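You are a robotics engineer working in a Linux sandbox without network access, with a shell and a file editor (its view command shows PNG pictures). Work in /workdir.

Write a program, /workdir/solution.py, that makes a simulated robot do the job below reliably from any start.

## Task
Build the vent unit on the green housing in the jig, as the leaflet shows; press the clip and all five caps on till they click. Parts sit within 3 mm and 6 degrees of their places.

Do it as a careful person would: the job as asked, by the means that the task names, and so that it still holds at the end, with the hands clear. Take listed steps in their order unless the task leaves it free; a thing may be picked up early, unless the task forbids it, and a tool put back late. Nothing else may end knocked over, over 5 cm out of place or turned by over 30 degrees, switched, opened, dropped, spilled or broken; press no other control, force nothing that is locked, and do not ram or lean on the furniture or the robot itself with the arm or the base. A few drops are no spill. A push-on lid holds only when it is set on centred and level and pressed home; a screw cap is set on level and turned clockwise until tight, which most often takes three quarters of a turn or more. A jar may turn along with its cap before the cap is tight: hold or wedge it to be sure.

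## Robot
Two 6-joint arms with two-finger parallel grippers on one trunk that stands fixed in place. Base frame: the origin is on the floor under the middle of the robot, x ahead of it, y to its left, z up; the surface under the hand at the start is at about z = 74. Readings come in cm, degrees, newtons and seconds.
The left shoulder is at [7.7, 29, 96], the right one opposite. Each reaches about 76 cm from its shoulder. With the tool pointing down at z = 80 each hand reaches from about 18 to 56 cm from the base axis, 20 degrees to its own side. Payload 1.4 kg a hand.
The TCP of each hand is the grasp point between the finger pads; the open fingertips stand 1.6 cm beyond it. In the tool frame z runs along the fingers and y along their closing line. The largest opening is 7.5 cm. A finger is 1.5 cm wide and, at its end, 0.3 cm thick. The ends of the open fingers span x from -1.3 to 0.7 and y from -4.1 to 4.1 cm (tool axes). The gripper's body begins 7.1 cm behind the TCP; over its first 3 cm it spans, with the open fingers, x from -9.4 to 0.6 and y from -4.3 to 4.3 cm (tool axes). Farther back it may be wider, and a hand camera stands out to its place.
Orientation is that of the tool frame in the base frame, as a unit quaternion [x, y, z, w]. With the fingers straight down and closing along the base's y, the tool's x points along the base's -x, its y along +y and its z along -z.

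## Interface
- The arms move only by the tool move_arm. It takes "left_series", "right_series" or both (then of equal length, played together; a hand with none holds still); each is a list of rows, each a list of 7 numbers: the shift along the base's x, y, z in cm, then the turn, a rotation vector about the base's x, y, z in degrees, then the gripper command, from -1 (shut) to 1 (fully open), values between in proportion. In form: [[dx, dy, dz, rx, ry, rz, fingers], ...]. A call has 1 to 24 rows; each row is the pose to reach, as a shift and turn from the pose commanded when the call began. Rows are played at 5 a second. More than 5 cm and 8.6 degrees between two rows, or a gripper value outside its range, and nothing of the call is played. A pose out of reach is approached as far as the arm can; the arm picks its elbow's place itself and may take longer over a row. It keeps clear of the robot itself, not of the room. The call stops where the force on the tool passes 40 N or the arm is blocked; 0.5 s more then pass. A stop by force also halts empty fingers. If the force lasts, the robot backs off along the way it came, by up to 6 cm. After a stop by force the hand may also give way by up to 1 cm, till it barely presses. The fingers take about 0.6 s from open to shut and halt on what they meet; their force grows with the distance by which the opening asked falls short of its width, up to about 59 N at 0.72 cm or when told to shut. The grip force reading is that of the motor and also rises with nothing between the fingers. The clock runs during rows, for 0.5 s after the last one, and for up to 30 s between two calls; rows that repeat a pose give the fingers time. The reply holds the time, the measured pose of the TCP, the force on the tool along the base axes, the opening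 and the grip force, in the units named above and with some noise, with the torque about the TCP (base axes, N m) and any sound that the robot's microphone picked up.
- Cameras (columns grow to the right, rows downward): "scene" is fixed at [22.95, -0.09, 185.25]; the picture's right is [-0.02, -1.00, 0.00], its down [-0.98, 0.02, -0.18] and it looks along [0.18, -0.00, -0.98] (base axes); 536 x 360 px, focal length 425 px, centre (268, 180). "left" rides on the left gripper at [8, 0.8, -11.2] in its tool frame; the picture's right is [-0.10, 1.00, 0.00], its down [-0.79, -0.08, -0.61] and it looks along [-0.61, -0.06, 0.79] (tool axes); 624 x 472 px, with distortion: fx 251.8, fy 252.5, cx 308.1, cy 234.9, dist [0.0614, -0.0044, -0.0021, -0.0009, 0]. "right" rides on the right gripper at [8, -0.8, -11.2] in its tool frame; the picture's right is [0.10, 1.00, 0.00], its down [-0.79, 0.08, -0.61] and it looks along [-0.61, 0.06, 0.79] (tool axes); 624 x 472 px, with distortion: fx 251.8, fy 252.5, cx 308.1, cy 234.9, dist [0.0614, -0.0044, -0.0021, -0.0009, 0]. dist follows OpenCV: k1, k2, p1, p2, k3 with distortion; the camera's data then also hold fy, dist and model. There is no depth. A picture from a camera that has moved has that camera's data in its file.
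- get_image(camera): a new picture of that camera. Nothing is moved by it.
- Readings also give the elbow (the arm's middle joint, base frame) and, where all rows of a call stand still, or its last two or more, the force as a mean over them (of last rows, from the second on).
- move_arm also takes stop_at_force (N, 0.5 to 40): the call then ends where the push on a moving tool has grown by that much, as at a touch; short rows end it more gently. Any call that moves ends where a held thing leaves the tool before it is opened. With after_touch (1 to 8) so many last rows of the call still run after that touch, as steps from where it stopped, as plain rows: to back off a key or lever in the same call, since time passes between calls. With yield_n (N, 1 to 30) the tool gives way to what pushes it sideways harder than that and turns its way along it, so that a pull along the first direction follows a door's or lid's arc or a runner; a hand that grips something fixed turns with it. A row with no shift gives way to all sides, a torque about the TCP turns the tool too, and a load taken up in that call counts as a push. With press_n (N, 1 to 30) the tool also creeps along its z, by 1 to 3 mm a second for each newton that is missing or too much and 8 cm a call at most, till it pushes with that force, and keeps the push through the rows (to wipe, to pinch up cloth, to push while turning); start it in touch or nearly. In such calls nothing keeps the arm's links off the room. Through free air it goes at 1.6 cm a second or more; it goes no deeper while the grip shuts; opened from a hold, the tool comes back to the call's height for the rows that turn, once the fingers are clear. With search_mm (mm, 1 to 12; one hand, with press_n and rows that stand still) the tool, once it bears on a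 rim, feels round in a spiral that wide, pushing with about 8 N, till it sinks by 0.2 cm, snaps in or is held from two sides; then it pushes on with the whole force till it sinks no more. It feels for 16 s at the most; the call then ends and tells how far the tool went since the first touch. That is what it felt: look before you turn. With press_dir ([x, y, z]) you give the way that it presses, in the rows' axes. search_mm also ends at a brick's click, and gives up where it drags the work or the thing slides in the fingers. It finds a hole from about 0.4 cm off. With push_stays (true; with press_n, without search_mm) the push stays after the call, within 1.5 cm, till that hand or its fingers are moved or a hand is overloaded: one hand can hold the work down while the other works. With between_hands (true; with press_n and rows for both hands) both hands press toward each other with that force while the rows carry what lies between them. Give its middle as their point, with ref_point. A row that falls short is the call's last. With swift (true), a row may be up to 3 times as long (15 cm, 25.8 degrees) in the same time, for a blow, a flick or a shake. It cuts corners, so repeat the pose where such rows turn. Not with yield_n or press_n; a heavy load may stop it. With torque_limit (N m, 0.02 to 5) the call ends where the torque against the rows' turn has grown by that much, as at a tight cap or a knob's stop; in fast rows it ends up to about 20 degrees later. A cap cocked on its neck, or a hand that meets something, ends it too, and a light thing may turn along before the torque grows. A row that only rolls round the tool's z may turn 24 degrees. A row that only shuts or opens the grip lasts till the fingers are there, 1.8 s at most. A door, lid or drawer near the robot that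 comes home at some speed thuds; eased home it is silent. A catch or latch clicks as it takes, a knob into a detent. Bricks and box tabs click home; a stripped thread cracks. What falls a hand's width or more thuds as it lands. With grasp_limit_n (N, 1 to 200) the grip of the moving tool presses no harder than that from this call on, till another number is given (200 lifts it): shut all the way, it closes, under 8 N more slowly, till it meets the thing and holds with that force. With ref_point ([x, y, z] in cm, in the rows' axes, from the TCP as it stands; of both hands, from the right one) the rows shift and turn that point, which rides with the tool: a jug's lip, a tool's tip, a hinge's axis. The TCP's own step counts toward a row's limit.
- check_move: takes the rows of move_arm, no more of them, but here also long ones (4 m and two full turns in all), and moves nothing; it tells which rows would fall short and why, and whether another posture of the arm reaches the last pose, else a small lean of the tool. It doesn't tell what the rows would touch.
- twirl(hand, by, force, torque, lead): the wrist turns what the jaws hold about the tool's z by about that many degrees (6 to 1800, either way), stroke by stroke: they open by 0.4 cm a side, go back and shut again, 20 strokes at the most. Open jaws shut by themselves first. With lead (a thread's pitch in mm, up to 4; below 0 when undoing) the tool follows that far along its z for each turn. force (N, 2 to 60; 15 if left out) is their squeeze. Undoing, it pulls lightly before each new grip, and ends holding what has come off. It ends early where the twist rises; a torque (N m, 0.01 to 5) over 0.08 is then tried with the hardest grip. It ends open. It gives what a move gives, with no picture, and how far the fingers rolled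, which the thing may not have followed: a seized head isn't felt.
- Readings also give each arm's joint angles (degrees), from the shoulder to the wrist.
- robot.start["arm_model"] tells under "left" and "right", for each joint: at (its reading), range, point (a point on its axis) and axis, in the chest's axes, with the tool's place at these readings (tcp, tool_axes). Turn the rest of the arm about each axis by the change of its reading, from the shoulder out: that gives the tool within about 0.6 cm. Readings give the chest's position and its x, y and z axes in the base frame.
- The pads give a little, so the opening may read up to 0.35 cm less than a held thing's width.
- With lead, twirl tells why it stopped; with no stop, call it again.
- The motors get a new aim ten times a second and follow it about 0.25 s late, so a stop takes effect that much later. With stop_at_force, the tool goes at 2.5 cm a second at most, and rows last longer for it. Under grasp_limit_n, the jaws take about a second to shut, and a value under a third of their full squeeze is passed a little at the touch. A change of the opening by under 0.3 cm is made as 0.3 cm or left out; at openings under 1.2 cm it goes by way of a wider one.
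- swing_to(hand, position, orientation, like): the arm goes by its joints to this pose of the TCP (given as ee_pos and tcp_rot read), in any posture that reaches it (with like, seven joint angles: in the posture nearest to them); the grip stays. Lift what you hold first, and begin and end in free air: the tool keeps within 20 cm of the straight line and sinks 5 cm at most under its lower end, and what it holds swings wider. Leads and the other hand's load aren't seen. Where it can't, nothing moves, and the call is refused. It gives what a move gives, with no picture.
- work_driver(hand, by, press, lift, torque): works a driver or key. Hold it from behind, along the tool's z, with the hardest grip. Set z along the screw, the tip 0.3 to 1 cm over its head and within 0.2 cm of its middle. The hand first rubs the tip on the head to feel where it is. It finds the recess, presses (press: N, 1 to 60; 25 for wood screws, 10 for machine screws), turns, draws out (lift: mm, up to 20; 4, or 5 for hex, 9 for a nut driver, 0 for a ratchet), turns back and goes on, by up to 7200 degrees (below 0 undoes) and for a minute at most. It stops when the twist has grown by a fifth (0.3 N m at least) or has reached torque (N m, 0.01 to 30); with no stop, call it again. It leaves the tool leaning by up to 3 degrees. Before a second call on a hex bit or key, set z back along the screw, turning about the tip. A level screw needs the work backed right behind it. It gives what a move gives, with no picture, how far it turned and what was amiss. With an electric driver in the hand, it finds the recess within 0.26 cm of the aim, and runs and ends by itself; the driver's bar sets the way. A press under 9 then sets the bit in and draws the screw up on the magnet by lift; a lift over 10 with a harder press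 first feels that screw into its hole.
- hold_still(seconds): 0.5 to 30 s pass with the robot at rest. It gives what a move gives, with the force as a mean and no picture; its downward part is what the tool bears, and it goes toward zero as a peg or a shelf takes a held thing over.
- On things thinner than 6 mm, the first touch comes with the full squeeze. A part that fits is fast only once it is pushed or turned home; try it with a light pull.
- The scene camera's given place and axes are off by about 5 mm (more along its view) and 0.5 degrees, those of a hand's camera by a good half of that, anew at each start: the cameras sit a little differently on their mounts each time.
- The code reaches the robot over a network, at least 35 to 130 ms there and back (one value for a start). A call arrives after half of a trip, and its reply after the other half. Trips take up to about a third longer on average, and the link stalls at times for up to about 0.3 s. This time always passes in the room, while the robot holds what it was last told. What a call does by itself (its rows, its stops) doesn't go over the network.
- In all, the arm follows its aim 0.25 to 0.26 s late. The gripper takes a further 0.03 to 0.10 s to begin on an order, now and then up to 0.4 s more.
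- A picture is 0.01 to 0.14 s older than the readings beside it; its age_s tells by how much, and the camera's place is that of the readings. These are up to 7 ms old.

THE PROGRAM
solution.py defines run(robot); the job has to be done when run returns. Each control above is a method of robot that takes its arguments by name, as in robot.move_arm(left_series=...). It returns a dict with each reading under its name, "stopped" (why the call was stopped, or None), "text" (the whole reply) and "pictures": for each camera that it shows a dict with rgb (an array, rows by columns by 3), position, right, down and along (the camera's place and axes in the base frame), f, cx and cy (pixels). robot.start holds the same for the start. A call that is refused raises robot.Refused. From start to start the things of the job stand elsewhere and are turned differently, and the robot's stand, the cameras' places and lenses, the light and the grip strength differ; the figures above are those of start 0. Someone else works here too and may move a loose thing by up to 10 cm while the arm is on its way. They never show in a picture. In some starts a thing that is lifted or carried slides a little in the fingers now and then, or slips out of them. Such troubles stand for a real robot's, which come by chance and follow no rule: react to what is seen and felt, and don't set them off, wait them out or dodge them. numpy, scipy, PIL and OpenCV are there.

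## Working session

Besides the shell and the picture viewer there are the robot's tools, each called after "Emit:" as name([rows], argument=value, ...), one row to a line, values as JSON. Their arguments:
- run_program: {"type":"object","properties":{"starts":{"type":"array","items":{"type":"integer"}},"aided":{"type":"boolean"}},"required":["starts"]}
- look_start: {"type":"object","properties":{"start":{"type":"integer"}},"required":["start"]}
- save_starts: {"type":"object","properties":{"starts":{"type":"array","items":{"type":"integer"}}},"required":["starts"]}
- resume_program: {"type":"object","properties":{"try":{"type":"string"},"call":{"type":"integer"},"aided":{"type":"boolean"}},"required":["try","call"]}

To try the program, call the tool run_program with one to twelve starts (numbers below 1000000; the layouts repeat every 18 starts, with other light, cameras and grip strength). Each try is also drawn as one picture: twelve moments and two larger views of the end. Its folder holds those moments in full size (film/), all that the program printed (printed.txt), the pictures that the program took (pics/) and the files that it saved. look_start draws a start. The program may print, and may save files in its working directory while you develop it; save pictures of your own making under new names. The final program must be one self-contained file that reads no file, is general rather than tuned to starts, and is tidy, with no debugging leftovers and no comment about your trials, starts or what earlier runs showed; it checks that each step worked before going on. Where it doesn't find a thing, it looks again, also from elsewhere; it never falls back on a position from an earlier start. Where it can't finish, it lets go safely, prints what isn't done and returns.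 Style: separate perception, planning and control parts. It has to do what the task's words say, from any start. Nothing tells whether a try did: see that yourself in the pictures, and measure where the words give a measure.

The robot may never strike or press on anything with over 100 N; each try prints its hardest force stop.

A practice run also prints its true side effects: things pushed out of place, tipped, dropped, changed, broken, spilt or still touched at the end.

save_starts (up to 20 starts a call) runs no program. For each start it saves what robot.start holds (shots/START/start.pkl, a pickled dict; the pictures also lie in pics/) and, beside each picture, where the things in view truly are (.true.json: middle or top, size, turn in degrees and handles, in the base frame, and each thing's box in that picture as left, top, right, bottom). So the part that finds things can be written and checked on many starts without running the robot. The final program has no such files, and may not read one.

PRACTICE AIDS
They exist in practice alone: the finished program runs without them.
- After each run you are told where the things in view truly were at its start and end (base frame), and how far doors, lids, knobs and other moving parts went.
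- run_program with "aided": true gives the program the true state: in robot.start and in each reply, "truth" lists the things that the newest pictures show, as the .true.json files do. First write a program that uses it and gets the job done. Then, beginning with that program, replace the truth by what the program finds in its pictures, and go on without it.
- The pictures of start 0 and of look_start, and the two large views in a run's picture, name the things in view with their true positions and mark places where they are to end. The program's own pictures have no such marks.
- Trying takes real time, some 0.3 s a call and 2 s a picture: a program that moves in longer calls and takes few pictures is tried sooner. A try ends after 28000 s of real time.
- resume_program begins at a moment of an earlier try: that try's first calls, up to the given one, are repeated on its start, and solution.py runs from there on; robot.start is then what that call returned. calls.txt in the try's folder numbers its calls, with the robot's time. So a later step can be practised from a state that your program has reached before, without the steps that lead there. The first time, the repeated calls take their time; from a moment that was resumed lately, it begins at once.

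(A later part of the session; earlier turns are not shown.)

```bash
cd /workdir && ls && wc -l src/*.py && free -m && cat src/c_vision.py
```

```text
ba.py
ba0.py
banked1.py
bp.py
build.py
cal.pkl
cams.pkl
col.py
col2.py
devlog.py
dv.py
e1.py
e2.py
e3.py
e4.py
e5.py
ed.py
em.py
em2.py
em3.py
exlib.py
ff.py
fr.py
hs.py
kin.py
lib.py
lint.py
mk.py
mont.py
nt.sh
obs.pkl
old
pics
runs
rv.py
shots
sm.py
solution.py
src
src_bak1
src_bak2
src_bak3
start0
t1.py
t10.py
t11.py
t12.py
t13.py
t14.py
t15.py
t16.py
t17.py
t18.py
t19.py
t2.py
t20.py
t21.py
t22.py
t23.py
t24.py
t25.py
t26.py
t27.py
t28.py
t29.py
t3.py
t30.py
t31.py
t32.py
t33.py
t4.py
t40.py
t41.py
t42.py
t43.py
t5.py
t50.py
t51.py
t52.py
t53.py
t54.py
t55.py
t56.py
t6.py
t7.py
t8.py
t9.py
v
x_bend.py
x_body.py
x_cam.py
x_dip.py
x_drop.py
x_flat.py
x_fric.py
x_fric2.py
x_jam.py
x_job.py
x_slip.py
x_survey.py
x_tr.py
   257 src/a_geom.py
   219 src/b_shapes.py
   242 src/c_vision.py
   332 src/c_wfind.py
   139 src/d_kinematics.py
   420 src/e_plan.py
   250 src/f_control.py
   463 src/g_job.py
  2322 total
               total        used        free      shared  buff/cache   available
Mem:            3984         356        3350          13         517        3628
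Swap:              0           0           0
# ======================================================================================
# Perception: pictures, edges and fits
# ======================================================================================

GAMMA = 2.2
SWELL = 0.3
TABLE_TINT = np.array([-0.18, 0.14])
# For each stuff, the ranges of log(red / green), log(blue / green) and brightness (the table's is 1).
LOOKS = {
    ANY: ((-9, 9), (-9, 9), (0.001, 99)),
    TABLE: ((-0.32, -0.09), (0.06, 0.26), (0.4, 1.9)),
    GREEN: ((-0.55, -0.09), (-0.75, -0.17), (0.25, 3.0)),
    METAL: ((-0.06, 0.14), (-0.15, 0.06), (0.65, 4.0)),
    DARK: ((-0.2, 0.25), (-0.25, 0.2), (0.001, 0.6)),
    SLATE: ((-0.2, 0.2), (-0.22, 0.12), (0.03, 1.0)),
    WHITE: ((-0.05, 0.15), (-0.17, 0.05), (0.85, 4.0)),
    YELLOW: ((0.05, 0.35), (-3.0, -0.6), (0.5, 3.0)),
    BRASS: ((0.1, 0.6), (-2.5, -0.4), (0.15, 3.0)),
    ORANGE: ((0.55, 1.5), (-2.0, -0.4), (0.2, 2.0)),
    BLUE: ((-1.5, -0.38), (0.28, 0.8), (0.15, 1.6)),
    PLEATS: ((-0.12, 0.2), (-0.25, 0.08), (0.15, 2.0)),
    STEEL: ((-0.25, 0.15), (-0.35, 0.1), (0.4, 3.0)),
    HOLE: ((-9, 9), (-9, 9), (0.001, 1.2)),
}
LOOK_RANGES = np.array([[a, b, np.log(light)] for _, (a, b, light) in sorted(LOOKS.items())], np.float32)
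# In a shadow, or seen at a slant, things are darker and greyer.
DULL_RANGES = np.sort(np.dstack([LOOK_RANGES, LOOK_RANGES * [[0.35], [0.35], [1]] - [[0], [0], [0.9]]]))[..., ::3]
LOOK_MARGINS = np.array([0.04, 0.04, 0.15], np.float32)


def tint_of(rgb):
    logs = np.log(np.maximum(rgb, 0) + 4)
    return np.stack([logs[..., 0] - logs[..., 1], logs[..., 2] - logs[..., 1], logs[..., 1]], -1)


class Picture:
    """A camera's picture, with its colours measured against those of the table."""

    def __init__(self, data):
        self.lens = Lens(data)
        self.rgb = data["rgb"].astype(np.float32)
        axes = Rotation.from_matrix(np.array([data["right"], data["down"], data["along"]]).T).as_matrix()
        self.given = pose(data["position"], axes)
        self.maps = {}
        self.smooth = cv2.GaussianBlur(self.rgb, (0, 0), 0.7)
        tint = tint_of(cv2.resize(self.rgb, None, fx=0.25, fy=0.25, interpolation=cv2.INTER_AREA)).reshape(-1, 3)
        table = tint[(np.abs(tint[:, :2] - TABLE_TINT).max(1) < 0.1) & (tint[:, 2] > np.log(50))]
        self.balance = np.zeros(3, np.float32) + [0, 0, np.log(100)]
        if len(table) > 100:
            self.balance = np.median(table, 0) - np.r_[TABLE_TINT, 0]

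    def likeness(self, rgb, stuff, looks=LOOK_RANGES):
        """From 0 to 1: how well colours go with a stuff."""
        tint, ranges = tint_of(rgb) - self.balance, looks[stuff]
        beyond = np.maximum(np.maximum(ranges[..., 0] - tint, tint - ranges[..., 1]), 0) / LOOK_MARGINS
        return np.exp(-0.5 * (beyond ** 2).sum(-1))

    def loose_likeness(self, rgb, stuff):
        return np.maximum(self.likeness(rgb, stuff), 0.4 * self.likeness(rgb, stuff, DULL_RANGES))

    def map_of(self, stuff):
        if stuff not in self.maps:
            self.maps[stuff] = self.likeness(self.smooth, stuff).astype(np.float32)
        return self.maps[stuff]

    def grid(self, step):
        """Rays through every so many pixels, as rows and columns."""
        rows, columns = np.mgrid[0:self.lens.height:step, 0:self.lens.width:step]
        return self.lens.rays(np.stack([columns, rows], -1))

    def hidden_by(self, things, step=4):
        """Which pixels these things cover, with a small margin."""
        rays = self.grid(step)
        hit = cast(things, np.zeros(3), rays.reshape(-1, 3))[3].reshape(rays.shape[:2]) >= 0
        hit = np.kron(hit, np.ones((step, step))).astype(np.uint8)[:self.lens.height, :self.lens.width]
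        return cv2.dilate(hit, np.ones((step + 1, step + 1), np.uint8), anchor=(0, 0)) > 0

    def colours(self, pixels):
        pixels = np.asarray(pixels, np.float32)
        rows = pixels.reshape(len(pixels), -1, 2)
        found = cv2.remap(self.rgb, rows[..., 0], rows[..., 1], cv2.INTER_CUBIC, borderMode=cv2.BORDER_REPLICATE)
        return found.reshape(pixels.shape[:-1] + (3,))


class Edges:
    """Edge points that a picture ought to show of some things, and where it has them.

    Things are (shape, pose) pairs in the camera's axes; the others hide them or stand behind them.
    """

    STEP = 0.5
    SIDE = 2.0

    def __init__(self, picture, things, others):
        self.picture = picture
        lens, scene, eye = picture.lens, things + others, np.zeros(3)
        points, ways = [], []
        for shape, T in things:
            p, w, facing = shape.outline(inverse(T)[:3, 3])
            points.append(apply(T, p[facing]))
            ways.append(w[facing] @ T[:3, :3].T)
        points, ways = np.vstack(points), np.vstack(ways)
        pixels, distance = lens.project(points), np.linalg.norm(points, axis=1)
        along = lens.project(points + 0.01 * ways) - pixels
        keep = (points[:, 2] > 2) & lens.shows(pixels, 5) & (np.linalg.norm(along, axis=1) * points[:, 2] > 0.6)
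        keep[keep] = cast(scene, eye, unit(points[keep]))[0] > distance[keep] - 0.12
        points, pixels, along, distance = points[keep], pixels[keep], unit(along[keep]), distance[keep]
        across = np.stack([-along[:, 1], along[:, 0]], 1)
        probes = lens.rays(pixels + np.array([-2.4, -0.5, 0.5, 2.4])[:, None, None] * across).reshape(-1, 3)
        depth, stuff, normal, index = (a.reshape((4, len(points)) + a.shape[1:]) for a in cast(scene, eye, probes))

        def alike(a, b, cosine):
            return (stuff[a] == stuff[b]) & (((normal[a] * normal[b]).sum(1) > cosine) | (stuff[a] == ANY))

        own = (index >= 0) & (index < len(things)) & (np.abs(depth - distance) < 0.6)
        keep = own[1:3].any(0) & ~(own & (stuff == ANY)).any(0) & (depth.min(0) > distance - 1.5)
        clean = alike(0, 1, 0.3) & alike(2, 3, 0.3)
        border = (stuff[1] != stuff[2]) & (stuff[0] == stuff[1]) & (stuff[2] == stuff[3])
        keep &= border | (clean & ~alike(1, 2, 0.8))
        self.trust = np.where(border & clean, 1.0, 0.4)[keep]
        self.points, self.across = points[keep], across[keep]
        self.stuffs, self.outward = stuff[1:3, keep], (1.0 * own[1] - own[2])[keep]
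        self.pixels, self.quality, self.weights = pixels[keep], 0 * self.trust, 0 * self.trust

    def search(self, motion, reach):
        """Looks across each edge, up to reach pixels from where this motion puts it."""
        if not len(self.points):
            return
        start = self.picture.lens.project(apply(motion, self.points))
        side = int(self.SIDE / self.STEP)
        count = int(np.ceil(reach / self.STEP)) + side + 2
        offsets = np.arange(-count, count + 1) * self.STEP
        line = start[:, None] + offsets[:, None] * self.across[:, None]
        along = self.across[:, None, ::-1] * [1, -1]
        profile = sum(self.picture.colours(line + k * along) for k in (-1, 0, 1)) / 3
        before, after, offsets = profile[:, :-2 * side], profile[:, 2 * side:], offsets[side:-side]
        light = np.maximum(profile, 1) ** GAMMA
        slope = gaussian_filter1d(light, 1.3, axis=1, order=1)[:, side:-side] / self.STEP
        sharpness = np.maximum((slope * unit(light[:, 2 * side:] - light[:, :-2 * side])).sum(-1), 0)
        strength = sharpness / (GAMMA * np.maximum((before + after).mean(-1) / 2, 20) ** (GAMMA - 1))
        like_before, like_after = (
            maximum_filter1d(self.picture.loose_likeness(profile, stuff[:, None]), 4, axis=1, origin=origin)
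            for stuff, origin in zip(self.stuffs, (1, -2)))
        fitting = (0.03 + like_before[:, :-2 * side]) * (0.03 + like_after[:, 2 * side:])
        peak = (sharpness[:, 1:-1] >= sharpness[:, :-2]) & (sharpness[:, 1:-1] > sharpness[:, 2:])
        quality = (strength ** 2 / (strength ** 2 + 7 ** 2) * np.sqrt(fitting))[:, 1:-1] * peak
        best = (quality * np.exp(-0.5 * (offsets[1:-1] / reach) ** 2)).argmax(1)
        each = np.arange(len(best))
        left, middle, right = (sharpness[each, best + k] for k in range(3))
        shift = np.clip(0.5 * (left - right) / np.minimum(left - 2 * middle + right, -1e-6), -0.5, 0.5)
        self.pixels = start + (offsets[best + 1] + shift * self.STEP)[:, None] * self.across
        self.quality = quality[each, best] * self.picture.lens.shows(self.pixels, 3)
        self.weights = self.quality * self.trust

    def misses(self, motion, swell=0.0):
        """By how many pixels the edges, moved and with their outlines swollen, miss those found."""
        pixels = self.picture.lens.project(apply(motion, self.points))
        return ((pixels - self.pixels) * self.across).sum(1) + swell * self.outward

    def borne_out(self, swell):
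        tolerance = np.maximum(0.05 * self.picture.lens.focal[0] / self.points[:, 2], 1)
        return (np.abs(self.misses(np.eye(4), swell)) < tolerance) & (self.quality > 0.25)

    def support(self, swell):
        """The share of the edges between different stuffs that the picture bears out, in the worst direction."""
        plain = (self.stuffs[0] != self.stuffs[1]) & (self.stuffs != HOLE).all(0)
        ways, good = self.across[plain], self.borne_out(swell)[plain]
        return float(eigh(ways.T @ (ways * good[:, None]), ways.T @ ways + 0.2 * np.eye(2), eigvals_only=True)[0])


def robust_fit(misses, weights, start, prior, scale, rounds=4):
    """Minimises weighted misses, discounting those beyond scale, with a prior information matrix about zero.

    Returns the solution and its information matrix.
    """
    x = np.array(start, float)
    for _ in range(rounds):
        r = misses(x)
        J = np.stack([(misses(x + 1e-3 * e) - r) / 1e-3 for e in np.eye(len(x))], 1)
        w = weights / (1 + (r / scale) ** 2) ** 2 / max(scale, 1.0) ** 2
        information = J.T @ (J * w[:, None]) + prior
        x -= np.linalg.solve(information, J.T @ (w * r) + prior @ x)
    return x, information


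def information_of(*spread):
    return np.diag(1 / np.square(np.array(spread, float)))


# The score is the share of all edges, faint ones too, that are borne out.
Fit = namedtuple("Fit", "pose information support score edges")


def fit_edges(picture, pivot, things, others, prior, reach, start=np.zeros(6)):
    """Moves things together, about a pivot, till their edges lie on those in the picture.

    All poses are in the camera's axes.  The prior is the information on the pivot's step beforehand.
    The fit holds the pivot's new pose.  As blur makes things look bigger or smaller, their swell is fitted too.
    """
    step, prior, back = np.r_[start, 0], block_diag(prior, SWELL ** -2), inverse(pivot)
    for k, r in enumerate([r for r in (16, 11, 8, 5, 3.5) if r <= reach] + [2.5, 1.5]):
        if k == 0 or r in (8, 2.5):
            drawn = nudged(pivot, step[:6])
            edges = Edges(picture, [(shape, drawn @ back @ T) for shape, T in things], others)

        def motion(x, undo=inverse(drawn)):
            return nudged(pivot, x[:6]) @ undo

        edges.search(motion(step), r)
        step, information = robust_fit(lambda x: edges.misses(motion(x), x[6]), edges.weights, step, prior, 0.55 * r)
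    edges.points = apply(motion(step), edges.points)
    information = np.linalg.inv(np.linalg.inv(information)[:6, :6])
    score = edges.borne_out(step[6]).sum() / max(len(edges.points), 12)
    return Fit(nudged(pivot, step[:6]), information, edges.support(step[6]), score, edges)


def seen_from(camera, things):
    back = inverse(camera)
    return [(shape, back @ T) for shape, T in things]


def rough_turn(picture, things, others, span):
    """The turn about the camera, up to span degrees, that lays the colours of the jig best on the picture."""
    rays = picture.grid(5).reshape(-1, 3)
    stuff = cast(things, np.zeros(3), rays)[1]
    free = ~picture.hidden_by(others)[::5, ::5]
    green, table = (cv2.GaussianBlur(picture.map_of(s), (0, 0), 2)[::5, ::5] for s in (GREEN, TABLE))
    marks = [(rays[chosen][::1 + chosen.sum() // 300], chosen.sum() * free * scores) for chosen, scores in
             ((stuff == GREEN, 2 * green - 1), ((stuff == METAL) | (stuff == DARK), 0.6 - 1.2 * (green + table)))
             if chosen.any()]
    best = np.zeros(3)
    for size, count in ((2.5, int(np.ceil(span / 2.5))), (1.0, 1), (0.4, 1)):
        options = best + size * np.array(list(itertools.product(range(-count, count + 1), repeat=3)))
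        turns = Rotation.from_rotvec(options, degrees=True).as_matrix().transpose(0, 2, 1)
        total = np.zeros(len(options))
        for some, scores in marks:
            pixels = picture.lens.project(some @ turns) / 5
            total += map_coordinates(scores, [pixels[..., 1], pixels[..., 0]], order=1).mean(1)
        best = options[total.argmax()]
    return np.r_[0, 0, 0, best]
```

```bash
cd /workdir && cat src/a_geom.py src/b_shapes.py
```

```text
"""Builds the vent unit on the housing in the jig with a two-armed robot.

Lengths are in cm and angles in degrees.  Poses are 4 x 4 matrices.  The file has these parts:
geometry, shapes of the things, perception, planning, control, and the job itself.
"""
import itertools
from collections import namedtuple
from contextlib import suppress
from copy import copy
from functools import cached_property, lru_cache
from operator import attrgetter

import cv2
import numpy as np
from scipy.linalg import block_diag, eigh
from scipy.ndimage import gaussian_filter1d, map_coordinates, maximum_filter1d
from scipy.spatial import ConvexHull
from scipy.spatial.transform import Rotation

# ======================================================================================
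# Geometry
# ======================================================================================

UP = np.array([0.0, 0.0, 1.0])


def unit(v):
    v = np.asarray(v, float)
    return v / np.maximum(np.linalg.norm(v, axis=-1, keepdims=True), 1e-12)


def turn(rotvec):
    """Rotation matrix of a rotation vector in degrees."""
    return cv2.Rodrigues(np.radians(np.asarray(rotvec, float)))[0]


def turn_of(matrix):
    """Rotation vector, in degrees, of a rotation matrix."""
    return Rotation.from_matrix(matrix[:3, :3]).as_rotvec(degrees=True)


def pose(place=(0, 0, 0), axes=None):
    T = np.eye(4)
    T[:3, 3] = place
    if axes is not None:
        T[:3, :3] = axes
    return T


def flat_pose(place, yaw=0.0):
    return pose(place, turn([0, 0, yaw]))


def inverse(T):
    return pose(-T[:3, :3].T @ T[:3, 3], T[:3, :3].T)


def apply(T, points):
    """Many points moved by one pose, or one point moved by many poses."""
    return np.asarray(points, float) @ np.swapaxes(T[..., :3, :3], -1, -2) + T[..., :3, 3]


def shifted(T, shift):
    return pose(T[:3, 3] + shift, T[:3, :3])


def nudged(T, step):
    """T moved by a step of six numbers (shift, turn) in its own axes."""
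    return T @ pose(step[:3], turn(step[3:]))


def step_between(A, B):
    """The step for which nudged(A, step) is B."""
    D = inverse(A) @ B
    return np.r_[D[:3, 3], turn_of(D)]


def gap_between(A, B):
    """How far apart two poses are, seen from above."""
    return np.linalg.norm(A[:2, 3] - B[:2, 3])


def heading_of(vector):
    return np.degrees(np.arctan2(vector[..., 1], vector[..., 0]))


def yaw_of(T):
    return heading_of(T[:3, 0])


def tilt_of(T):
    return np.degrees(np.arccos(np.clip(T[2, 2], -1, 1)))


def wrap(angle, period=360.0):
    return (angle + period / 2) % period - period / 2


class Block:
    """A convex solid with flat faces."""

    def __init__(self, corners, stuff):
        self.stuff = stuff
        self.corners = np.asarray(corners, float)
        hull = ConvexHull(self.corners)
        planes = hull.equations
        first = np.argmax(planes[:, :3] @ planes[:, :3].T > 0.99999, axis=1)
        self.planes = planes[np.unique(first)]
        edges = {}
        for k, (triangle, others) in enumerate(zip(hull.simplices, hull.neighbors)):
            for corner, other in zip(triangle, others):
                if first[k] != first[other]:
                    edges[tuple(sorted(set(triangle) - {corner}))] = (planes[k, :3], planes[other, :3])
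        self.edges = [(self.corners[a], self.corners[b], faces) for (a, b), faces in sorted(edges.items())]


def box(x, y, z, stuff, yaw=0):
    return Block(np.array(list(itertools.product(x, y, z))) @ turn([0, 0, yaw]).T, stuff)


Drum = namedtuple("Drum", "x y radius bottom top stuff")


class Shape:
    """A rigid thing made of blocks and upright drums, with points along its edges.

    A solid whose stuff is ANY only hides what is behind it.
    """

    def __init__(self, solids, spacing=0.25, fewest=0):
        self.solids = solids
        self.blocks = [s for s in solids if isinstance(s, Block)]
        self.drums = [s for s in solids if isinstance(s, Drum)]
        self.stuff = np.array([s.stuff for s in self.blocks + self.drums])
        most = max([len(b.planes) for b in self.blocks], default=1)
        self.planes = np.array([np.resize(b.planes, (most, 4)) for b in self.blocks], np.float32)
        self.rounds = np.array([d[:5] for d in self.drums], float).reshape(-1, 5)
        self.spacing = spacing
        rows = []
        for block in self.blocks:
            for a, b, faces in block.edges:
                rows += [np.r_[a + t * (b - a), unit(b - a), faces[0], faces[1]]
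                         for t in self._fractions(np.linalg.norm(b - a), fewest * (np.linalg.norm(b - a) > 0.3))]
        for drum in self.drums:
            for angle in 2 * np.pi * self._fractions(max(2 * np.pi * drum.radius, 12 * spacing)):
                out = np.array([np.cos(angle), np.sin(angle), 0])
                for z, end in ((drum.bottom, -UP), (drum.top, UP)):
                    if drum.top - drum.bottom > 0.1 or (end[2] > 0) == (drum.top > 0):
                        rows.append(np.r_[drum.radius * out + [drum.x, drum.y, z], -out[1], out[0], 0, out, end])
        self.rows = np.array(rows)
        corners = [b.corners for b in self.blocks]
        corners += [[(x - r, y - r, bottom), (x + r, y + r, top)] for x, y, r, bottom, top in self.rounds]
        self.low, self.high = np.vstack(corners).min(0), np.vstack(corners).max(0)

    def _fractions(self, length, fewest=0):
        count = max(int(length / self.spacing + 0.37), fewest)
        return (np.arange(count) + 0.5) / max(count, 1)

    def lowest(self, T):
        """The height of this shape's lowest point when it has a pose."""
        return apply(T, self.rows[:, :3])[:, 2].min()

    def outline(self, eye):
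        """Points on the edges and outlines that face the eye, and the directions of these edges."""
        sight = eye - self.rows[:, :3]
        facing = ((sight * self.rows[:, 6:9]).sum(1) > 0) | ((sight * self.rows[:, 9:]).sum(1) > 0)
        points, ways = [self.rows[:, :3]], [self.rows[:, 3:6]]
        for x, y, radius, bottom, top in self.rounds:
            heights = bottom + (top - bottom) * self._fractions(top - bottom)
            toward = np.arctan2(eye[1] - y, eye[0] - x)
            spread = np.arccos(min(radius / np.hypot(eye[0] - x, eye[1] - y), 1.0))
            for angle in (toward - spread, toward + spread):
                foot = [x + radius * np.cos(angle), y + radius * np.sin(angle), 0]
                points.append(foot + heights[:, None] * UP)
                ways.append(np.tile(UP, (len(heights), 1)))
        points, ways = np.vstack(points), np.vstack(ways)
        return points, ways, np.r_[facing, np.ones(len(points) - len(facing), bool)]

    def cast(self, eye, rays):
        """For each ray: how far it goes to this shape, what stuff it meets and the normal there."""
        depth, stuff, normal = np.full(len(rays), np.inf), np.zeros(len(rays), int), np.zeros((len(rays), 3))
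        with np.errstate(divide="ignore", invalid="ignore"):
            ends = (np.array([self.low, self.high]) - eye)[:, None] / rays
            near = np.flatnonzero(ends.min(0).max(1) <= ends.max(0).min(1))
            if not len(near):
                return depth, stuff, normal
            rays = rays[near]
            hits = [hit(eye, rays) for hit, solids in ((self._hit_blocks, self.blocks), (self._hit_drums, self.drums))
                    if solids]
        reach, normals = np.hstack([h[0] for h in hits]), np.hstack([h[1] for h in hits])
        each, first = np.arange(len(rays)), reach.argmin(1)
        depth[near], stuff[near], normal[near] = reach[each, first], self.stuff[first], normals[each, first]
        return depth, stuff, normal

    def _hit_blocks(self, eye, rays):
        normals = self.planes[..., :3]
        slope = np.einsum("bpk,rk->prb", normals, rays.astype(np.float32), optimize=True)
        t = -(normals @ eye + self.planes[..., 3]).T[:, None].astype(np.float32) / slope
        entries = np.where(slope < 0, t, -np.inf)
        enter, leave = entries.max(0), np.where(slope >= 0, t, np.inf).min(0)
        reach = np.where((enter < leave) & (enter > 0), enter, np.inf)
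        return reach, normals[np.arange(len(normals)), entries.argmax(0)]

    def _hit_drums(self, eye, rays):
        x, y, radius, bottom, top = self.rounds.T
        ox, oy, dx, dy, dz = eye[0] - x, eye[1] - y, rays[:, :1], rays[:, 1:2], rays[:, 2:]
        a, b = dx * dx + dy * dy, ox * dx + oy * dy
        root = np.sqrt(b * b - a * (ox * ox + oy * oy - radius * radius))
        t_low, t_high = (bottom - eye[2]) / dz, (top - eye[2]) / dz
        wall, lid = (-b - root) / a, np.minimum(t_low, t_high)
        enter, leave = np.maximum(wall, lid), np.minimum((-b + root) / a, np.maximum(t_low, t_high))
        reach = np.where((enter < leave) & (enter > 0), enter, np.inf)
        side = np.stack([(ox + wall * dx) / radius, (oy + wall * dy) / radius, 0 * wall], -1)
        return reach, np.where((wall > lid)[..., None], side, -np.sign(dz)[..., None] * UP)


def cast(things, eye, rays):
    """Casts rays at (shape, pose) pairs: depth, stuff, normal and the index of what each ray meets."""
    depth, stuff = np.full(len(rays), 1e4), np.zeros(len(rays), int)
    normal, index = np.zeros((len(rays), 3)), np.full(len(rays), -1)
    for k, (shape, T) in enumerate(things):
        d, s, n = shape.cast(apply(inverse(T), eye), rays @ T[:3, :3])
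        first = d < depth
        depth[first], stuff[first], normal[first], index[first] = d[first], s[first], n[first] @ T[:3, :3].T, k
    return depth, stuff, normal, index


class Lens:
    """Maps between points in a camera's axes and its pixels."""

    def __init__(self, data):
        self.height, self.width = data["rgb"].shape[:2]
        self.focal = np.array([data["f"], data.get("fy", data["f"])], float)
        self.centre = np.array([data["cx"], data["cy"]], float) - 0.5
        self.k1, self.k2, self.p1, self.p2, self.k3 = data.get("dist", np.zeros(5))

    def _distort(self, xy):
        x, y = xy[..., 0], xy[..., 1]
        r2 = np.minimum(x * x + y * y, 4.0)
        gain = 1 + r2 * (self.k1 + r2 * (self.k2 + r2 * self.k3))
        return np.stack([x * gain + 2 * self.p1 * x * y + self.p2 * (r2 + 2 * x * x),
                         y * gain + 2 * self.p2 * x * y + self.p1 * (r2 + 2 * y * y)], -1)

    def project(self, points):
        return self._distort(points[..., :2] / np.maximum(points[..., 2:], 0.01)) * self.focal + self.centre

    def rays(self, pixels):
        wanted = (np.asarray(pixels, float) - self.centre) / self.focal
        xy = wanted.copy()
        for _ in range(8):
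            xy += 0.85 * (wanted - self._distort(xy))
        return unit(np.concatenate([xy, np.ones_like(xy[..., :1])], -1))

    def shows(self, pixels, margin=0):
        return np.all((pixels >= margin) & (pixels <= np.array([self.width, self.height]) - 1 - margin), -1)


# ======================================================================================
# Shapes of the things.  Each stands on z = 0 of its own axes.
# ======================================================================================

ANY, TABLE, GREEN, METAL, DARK, SLATE, WHITE, YELLOW, BRASS, ORANGE, BLUE, PLEATS, STEEL, HOLE = range(14)
QUARTERS = (0, 90, 180, 270)

PLATE, FLOOR, POST_TOP, PIN_TOP, SPINDLE_TOP = 9.445, 1.18, 3.61, 6.0, 4.3
PIN_PLACES = [(x, y) for x in (5.6, -5.6) for y in (-5.6, 5.6)]
SLOT_DISTANCE, SLOT_WIDTH = 6.3, 0.7
RACK_TOP, RAIL_TOP, RACK_SLOTS = 1.2, 2.3, (-6.75, -2.25, 2.25, 6.75)


def square(half, bottom, top, stuff):
    return box((-half, half), (-half, half), (bottom, top), stuff)


def jig_solids():
    solids = [square(PLATE, 0, 0.8, METAL), square(7, 0.8, 1.16, GREEN), Drum(0, 0, 0.3, 1.16, 4.25, STEEL)]
    solids += [Drum(x, y, 0.29, POST_TOP, 5.93, GREEN) for x, y in PIN_PLACES]
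    for yaw in QUARTERS:
        solids.append(box((4.26, 7), (4.26, 7), (1.16, POST_TOP), GREEN, yaw))
        for side in (-1, 1):
            solids.append(box((7.07, 8.06), (side * 4.04, side * 6.59), (0.8, 1.99), DARK, yaw))
            solids += [box(rib, (side * 3.7, side * 4.26), (1.16, POST_TOP), GREEN, yaw)
                       for rib in ((5.71, 5.93), (6.67, 7))]
    return solids


def rack_solids():
    rails = [box((-2.5, 2.5), (y + side * 0.35, y + side * 0.69), (1.12, RAIL_TOP), DARK)
             for y in RACK_SLOTS for side in (-1, 1)]
    return rails + [box((-3.5, 3.5), (-8.88, 8.88), (0, 1.12), DARK)]


def hole(x, y, radius, height):
    return Drum(x, y, radius, height, height + 0.005, HOLE)


def bore(radius):
    """A hole in a part's underside."""
    return hole(0, 0, radius, -0.005)


def filter_solids():
    return [box((-4.2, 4.2), (-0.25, 0.25), (0, 3.5), BLUE), box((-3.7, 3.7), (-0.255, 0.255), (0.6, 3.09), PLEATS)]


def stack(stuff, *steps):
    """Drums on top of each other, each given by its radius and its top."""
    bottoms = [0] + [top for _, top in steps]
    return [Drum(0, 0, radius, bottom, top, stuff) for (radius, top), bottom in zip(steps, bottoms)]


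def cover_solids():
    corners = [(sx * x, sy * y, z) for sx in (-1, 1) for sy in (-1, 1) for x, y in ((7, 6.66), (6.66, 7))
               for z in (0, 0.26)]
    return ([Block(corners, GREEN), Drum(0, 0, 1.3, 0.26, 2.06, GREEN), hole(0, 0, 0.89, 2.06)]
            + [hole(x, y, 0.375, 0.26) for x, y in PIN_PLACES])


class Kind:
    """A kind of part: its shape, and how it is held.

    width is the size between the fingers, tips the height of the fingertips over its underside, squeeze the
    grip in newtons, period the turn after which it looks the same (0 if it is round), and clicks tells whether
    it has to be pressed on.
    """

    def __init__(self, name, count, stuff, solids, width, tips, squeeze, period=0, clicks=False):
        self.name, self.count, self.stuff = name, count, stuff
        self.width, self.tips, self.squeeze, self.period, self.clicks = width, tips, squeeze, period, clicks
        self.shape = Shape(solids, 0.25 if period else 0.15, 8)
        self.radius, self.height = self.shape.high[0], self.shape.high[2]
        self.middle, self.small = self.height / 2 * UP, self.radius < 2


BUSH = Kind("brass bush", 1, BRASS, stack(BRASS, (0.99, 0.26), (0.585, 2.46)) + [hole(0, 0, 0.32, 2.46), bore(0.32)],
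            width=1.2, tips=1.1, squeeze=30)
FAN = Kind("fan wheel", 1, SLATE,
           stack(SLATE, (4.2, 0.19), (1.19, 2.18)) + [hole(0, 0, 0.64, 2.18), Drum(0, 0, 3.9, 0.3, 1.0, ANY)],
           width=2.4, tips=0.9, squeeze=30)
CLIP = Kind("spindle clip", 1, YELLOW, stack(YELLOW, (0.9, 0.8), (0.78, 0.93)) + [bore(0.31)],
            width=1.8, tips=0.25, squeeze=35, clicks=True)
FILTER = Kind("filter", 4, BLUE, filter_solids(), width=0.5, tips=2.0, squeeze=50, period=180)
DAMPER = Kind("rubber damper", 4, DARK, stack(DARK, (0.875, 1.17)) + [hole(0, 0, 0.38, 1.17), bore(0.38)],
              width=1.8, tips=0.3, squeeze=25)
COVER = Kind("cover", 1, GREEN, cover_solids(), width=2.6, tips=0.7, squeeze=40, period=90)
CAP = Kind("corner cap", 4, WHITE, stack(WHITE, (0.79, 1.21), (0.67, 1.35)) + [bore(0.31)],
           width=1.6, tips=0.5, squeeze=35, clicks=True)
DUST_CAP = Kind("dust cap", 1, ORANGE, stack(ORANGE, (1.67, 1.31), (1.55, 1.45)) + [bore(1.31)],
                width=3.4, tips=0.4, squeeze=35, clicks=True)
KINDS = (BUSH, FAN, CLIP, FILTER, DAMPER, COVER, CAP, DUST_CAP)

# A filter that lies on its face is held in another way.  LAID is the filter's pose in the axes of this kind.
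LAID = pose([0, -1.75, 0.25], turn([-90, 0, 0]))
FLAT_FILTER = Kind("filter", 0, BLUE, [Block(apply(LAID, block.corners), block.stuff) for block in filter_solids()],
                   width=3.5, tips=0.6, squeeze=25, period=180)

# Where a part goes, and the height of its underside when it first meets what guides it there.
Seat = namedtuple("Seat", "kind pose entry")
SEATS = ([Seat(BUSH, pose([0, 0, FLOOR]), SPINDLE_TOP), Seat(FAN, pose([0, 0, 1.43]), 3.66),
          Seat(CLIP, pose([0, 0, 3.7]), SPINDLE_TOP)]
         + [Seat(FILTER, flat_pose([0, 0, 0], yaw) @ pose([0, SLOT_DISTANCE, FLOOR]), POST_TOP)
            for yaw in (-90, 180, 0, 90)]
         + [Seat(DAMPER, pose([x, y, POST_TOP]), PIN_TOP) for x, y in PIN_PLACES]
         + [Seat(COVER, pose([0, 0, 4.81]), PIN_TOP)]
         + [Seat(CAP, pose([x, y, 5.07]), PIN_TOP) for x, y in PIN_PLACES]
         + [Seat(DUST_CAP, pose([0, 0, 5.85]), 6.87)])

JIG = Shape(jig_solids())
RACK = Shape(rack_solids())
TABLE_TOP = Shape([square(200, -2, -1, TABLE)], 100)

# Sections through a finger in the tool's axes: z, front x, back x, inner y and outer y.
FINGER_SECTIONS = ((1.6, 0.54, -0.67, 0.0, 0.28), (-0.87, 0.48, -2.63, 0.0, 0.76), (-2.8, 0.52, -4.78, 0.2, 1.49),
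                   (-4.3, 0.52, -6.1, 0.2, 2.13), (-5.15, 0.52, -9.3, 0.2, 2.45))
TIP = FINGER_SECTIONS[0][0]
WIDEST = 7.5
CAMERA_BODY = Block([(x, y, z) for y in (-2, 2) for x, z in
                     ((8.85, -10.55), (10.1, -12.3), (8.45, -13.6), (0, -12.6), (0, -11.5))], ANY)


def hand_shape(opening):
    return _hand_shape(round(opening * 50) / 50)


@lru_cache(maxsize=None)
def _hand_shape(opening):
    solids = []
    for side in (-1, 1):
        rings = [[(x, side * (opening / 2 + y), z) for x in (front, back) for y in (inner, outer)]
                 for z, front, back, inner, outer in FINGER_SECTIONS]
        solids += [Block(a + b, SLATE) for a, b in zip(rings, rings[1:])]
    half = max(4.5, opening / 2 + 2.7)
    body = [box((-9.5, 0.8), (-half, half), (-9.5, -5.0), ANY), box((-8, 0.5), (-4, 4), (-20, -9.5), ANY)]
    return Shape(solids + body, 0.2)


class Part:
    """One part, and where it is believed to be.  It is fallen unless it stands on the table, or in its place."""

    def __init__(self, kind, place, score=0.0, fallen=False):
        self.kind, self.pose, self.score, self.fallen = kind, place, score, fallen

    def thing(self):
        return self.kind.shape, self.pose

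    def middle(self):
        return apply(self.pose, self.kind.middle)


class Load(Part):
    """A part in a hand; its pose is in the tool's axes.

    The hinge lies between the pads, with its y along the closing line and its z up the part.  The slip is the
    step about the hinge by which the part has moved since it was taken from its origin.  The doubt is how far
    it may be off along the camera's line of sight.
    """

    def __init__(self, part, held, origin):
        super().__init__(part.kind, held, fallen=part.fallen)
        self.origin = origin
        up = held[:3, 2]
        ahead = unit(np.cross([0, 1, 0], up))
        self.hinge = pose([0, 0, TIP - 0.4], np.array([ahead, np.cross(up, ahead), up]).T)
        self.taken, self.slip, self.doubt = held, np.zeros(6), 0.35

    def move_hinge(self, moved):
        self.slip, self.pose = step_between(self.hinge, moved), moved @ inverse(self.hinge) @ self.taken


class Bench:
    """All that is known of the things, in the jig's axes, whose origin is on the table under the spindle.

    lost holds points near which a part has to be looked for, and hands the shapes of hands that are in the way.
    """

    def __init__(self):
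        self.loose, self.fitted, self.lost, self.hands = [], [], [], []
        self.rack = None
        self.walls, self.off_table = np.zeros((0, 3)), np.zeros((0, 2))

    def is_table(self, point, radius):
        return np.linalg.norm(self.off_table - point[:2], axis=1).min(initial=np.inf) > radius

    def is_open_table(self, point):
        """Whether a point is over the table, and over neither the jig nor the rack."""
        on_rack = self.rack is not None and np.all(np.abs(apply(inverse(self.rack), point))[:2] < RACK.high[:2] + 0.4)
        return np.abs(point[:2]).max() > PLATE + 0.4 and not on_rack

    def is_on_table(self, part):
        beside = any(gap_between(other.pose, part.pose) < 1.2 * other.kind.radius + part.kind.radius
                     for other in self.loose if other is not part)
        return self.is_open_table(part.middle()) and not (beside and part.kind.shape.lowest(part.pose) > 0.6)

    def is_walled_off(self, point):
        """Whether a wall is between the jig and a point."""
        way = np.linspace([0, 0], point[:2], 80)
        return np.linalg.norm(way[:, None] - self.walls[:, :2], axis=-1).min(initial=np.inf) < 0.8

    def unit_things(self, without=None):
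        return [(JIG, np.eye(4))] + [part.thing() for part in self.fitted if part is not without]

    def table_things(self, without=None):
        things = [part.thing() for part in self.loose if part is not without]
        return things + self.hands + ([] if self.rack is None else [(RACK, self.rack)])

    def things(self, without=None):
        return self.unit_things(without) + self.table_things(without)

    def loose_of(self, kind):
        return [part for part in self.loose if part.kind.name == kind.name]

    def missing(self):
        known = [part.kind.name for part in self.loose + self.fitted]
        return [kind for kind in KINDS if known.count(kind.name) < kind.count]
```

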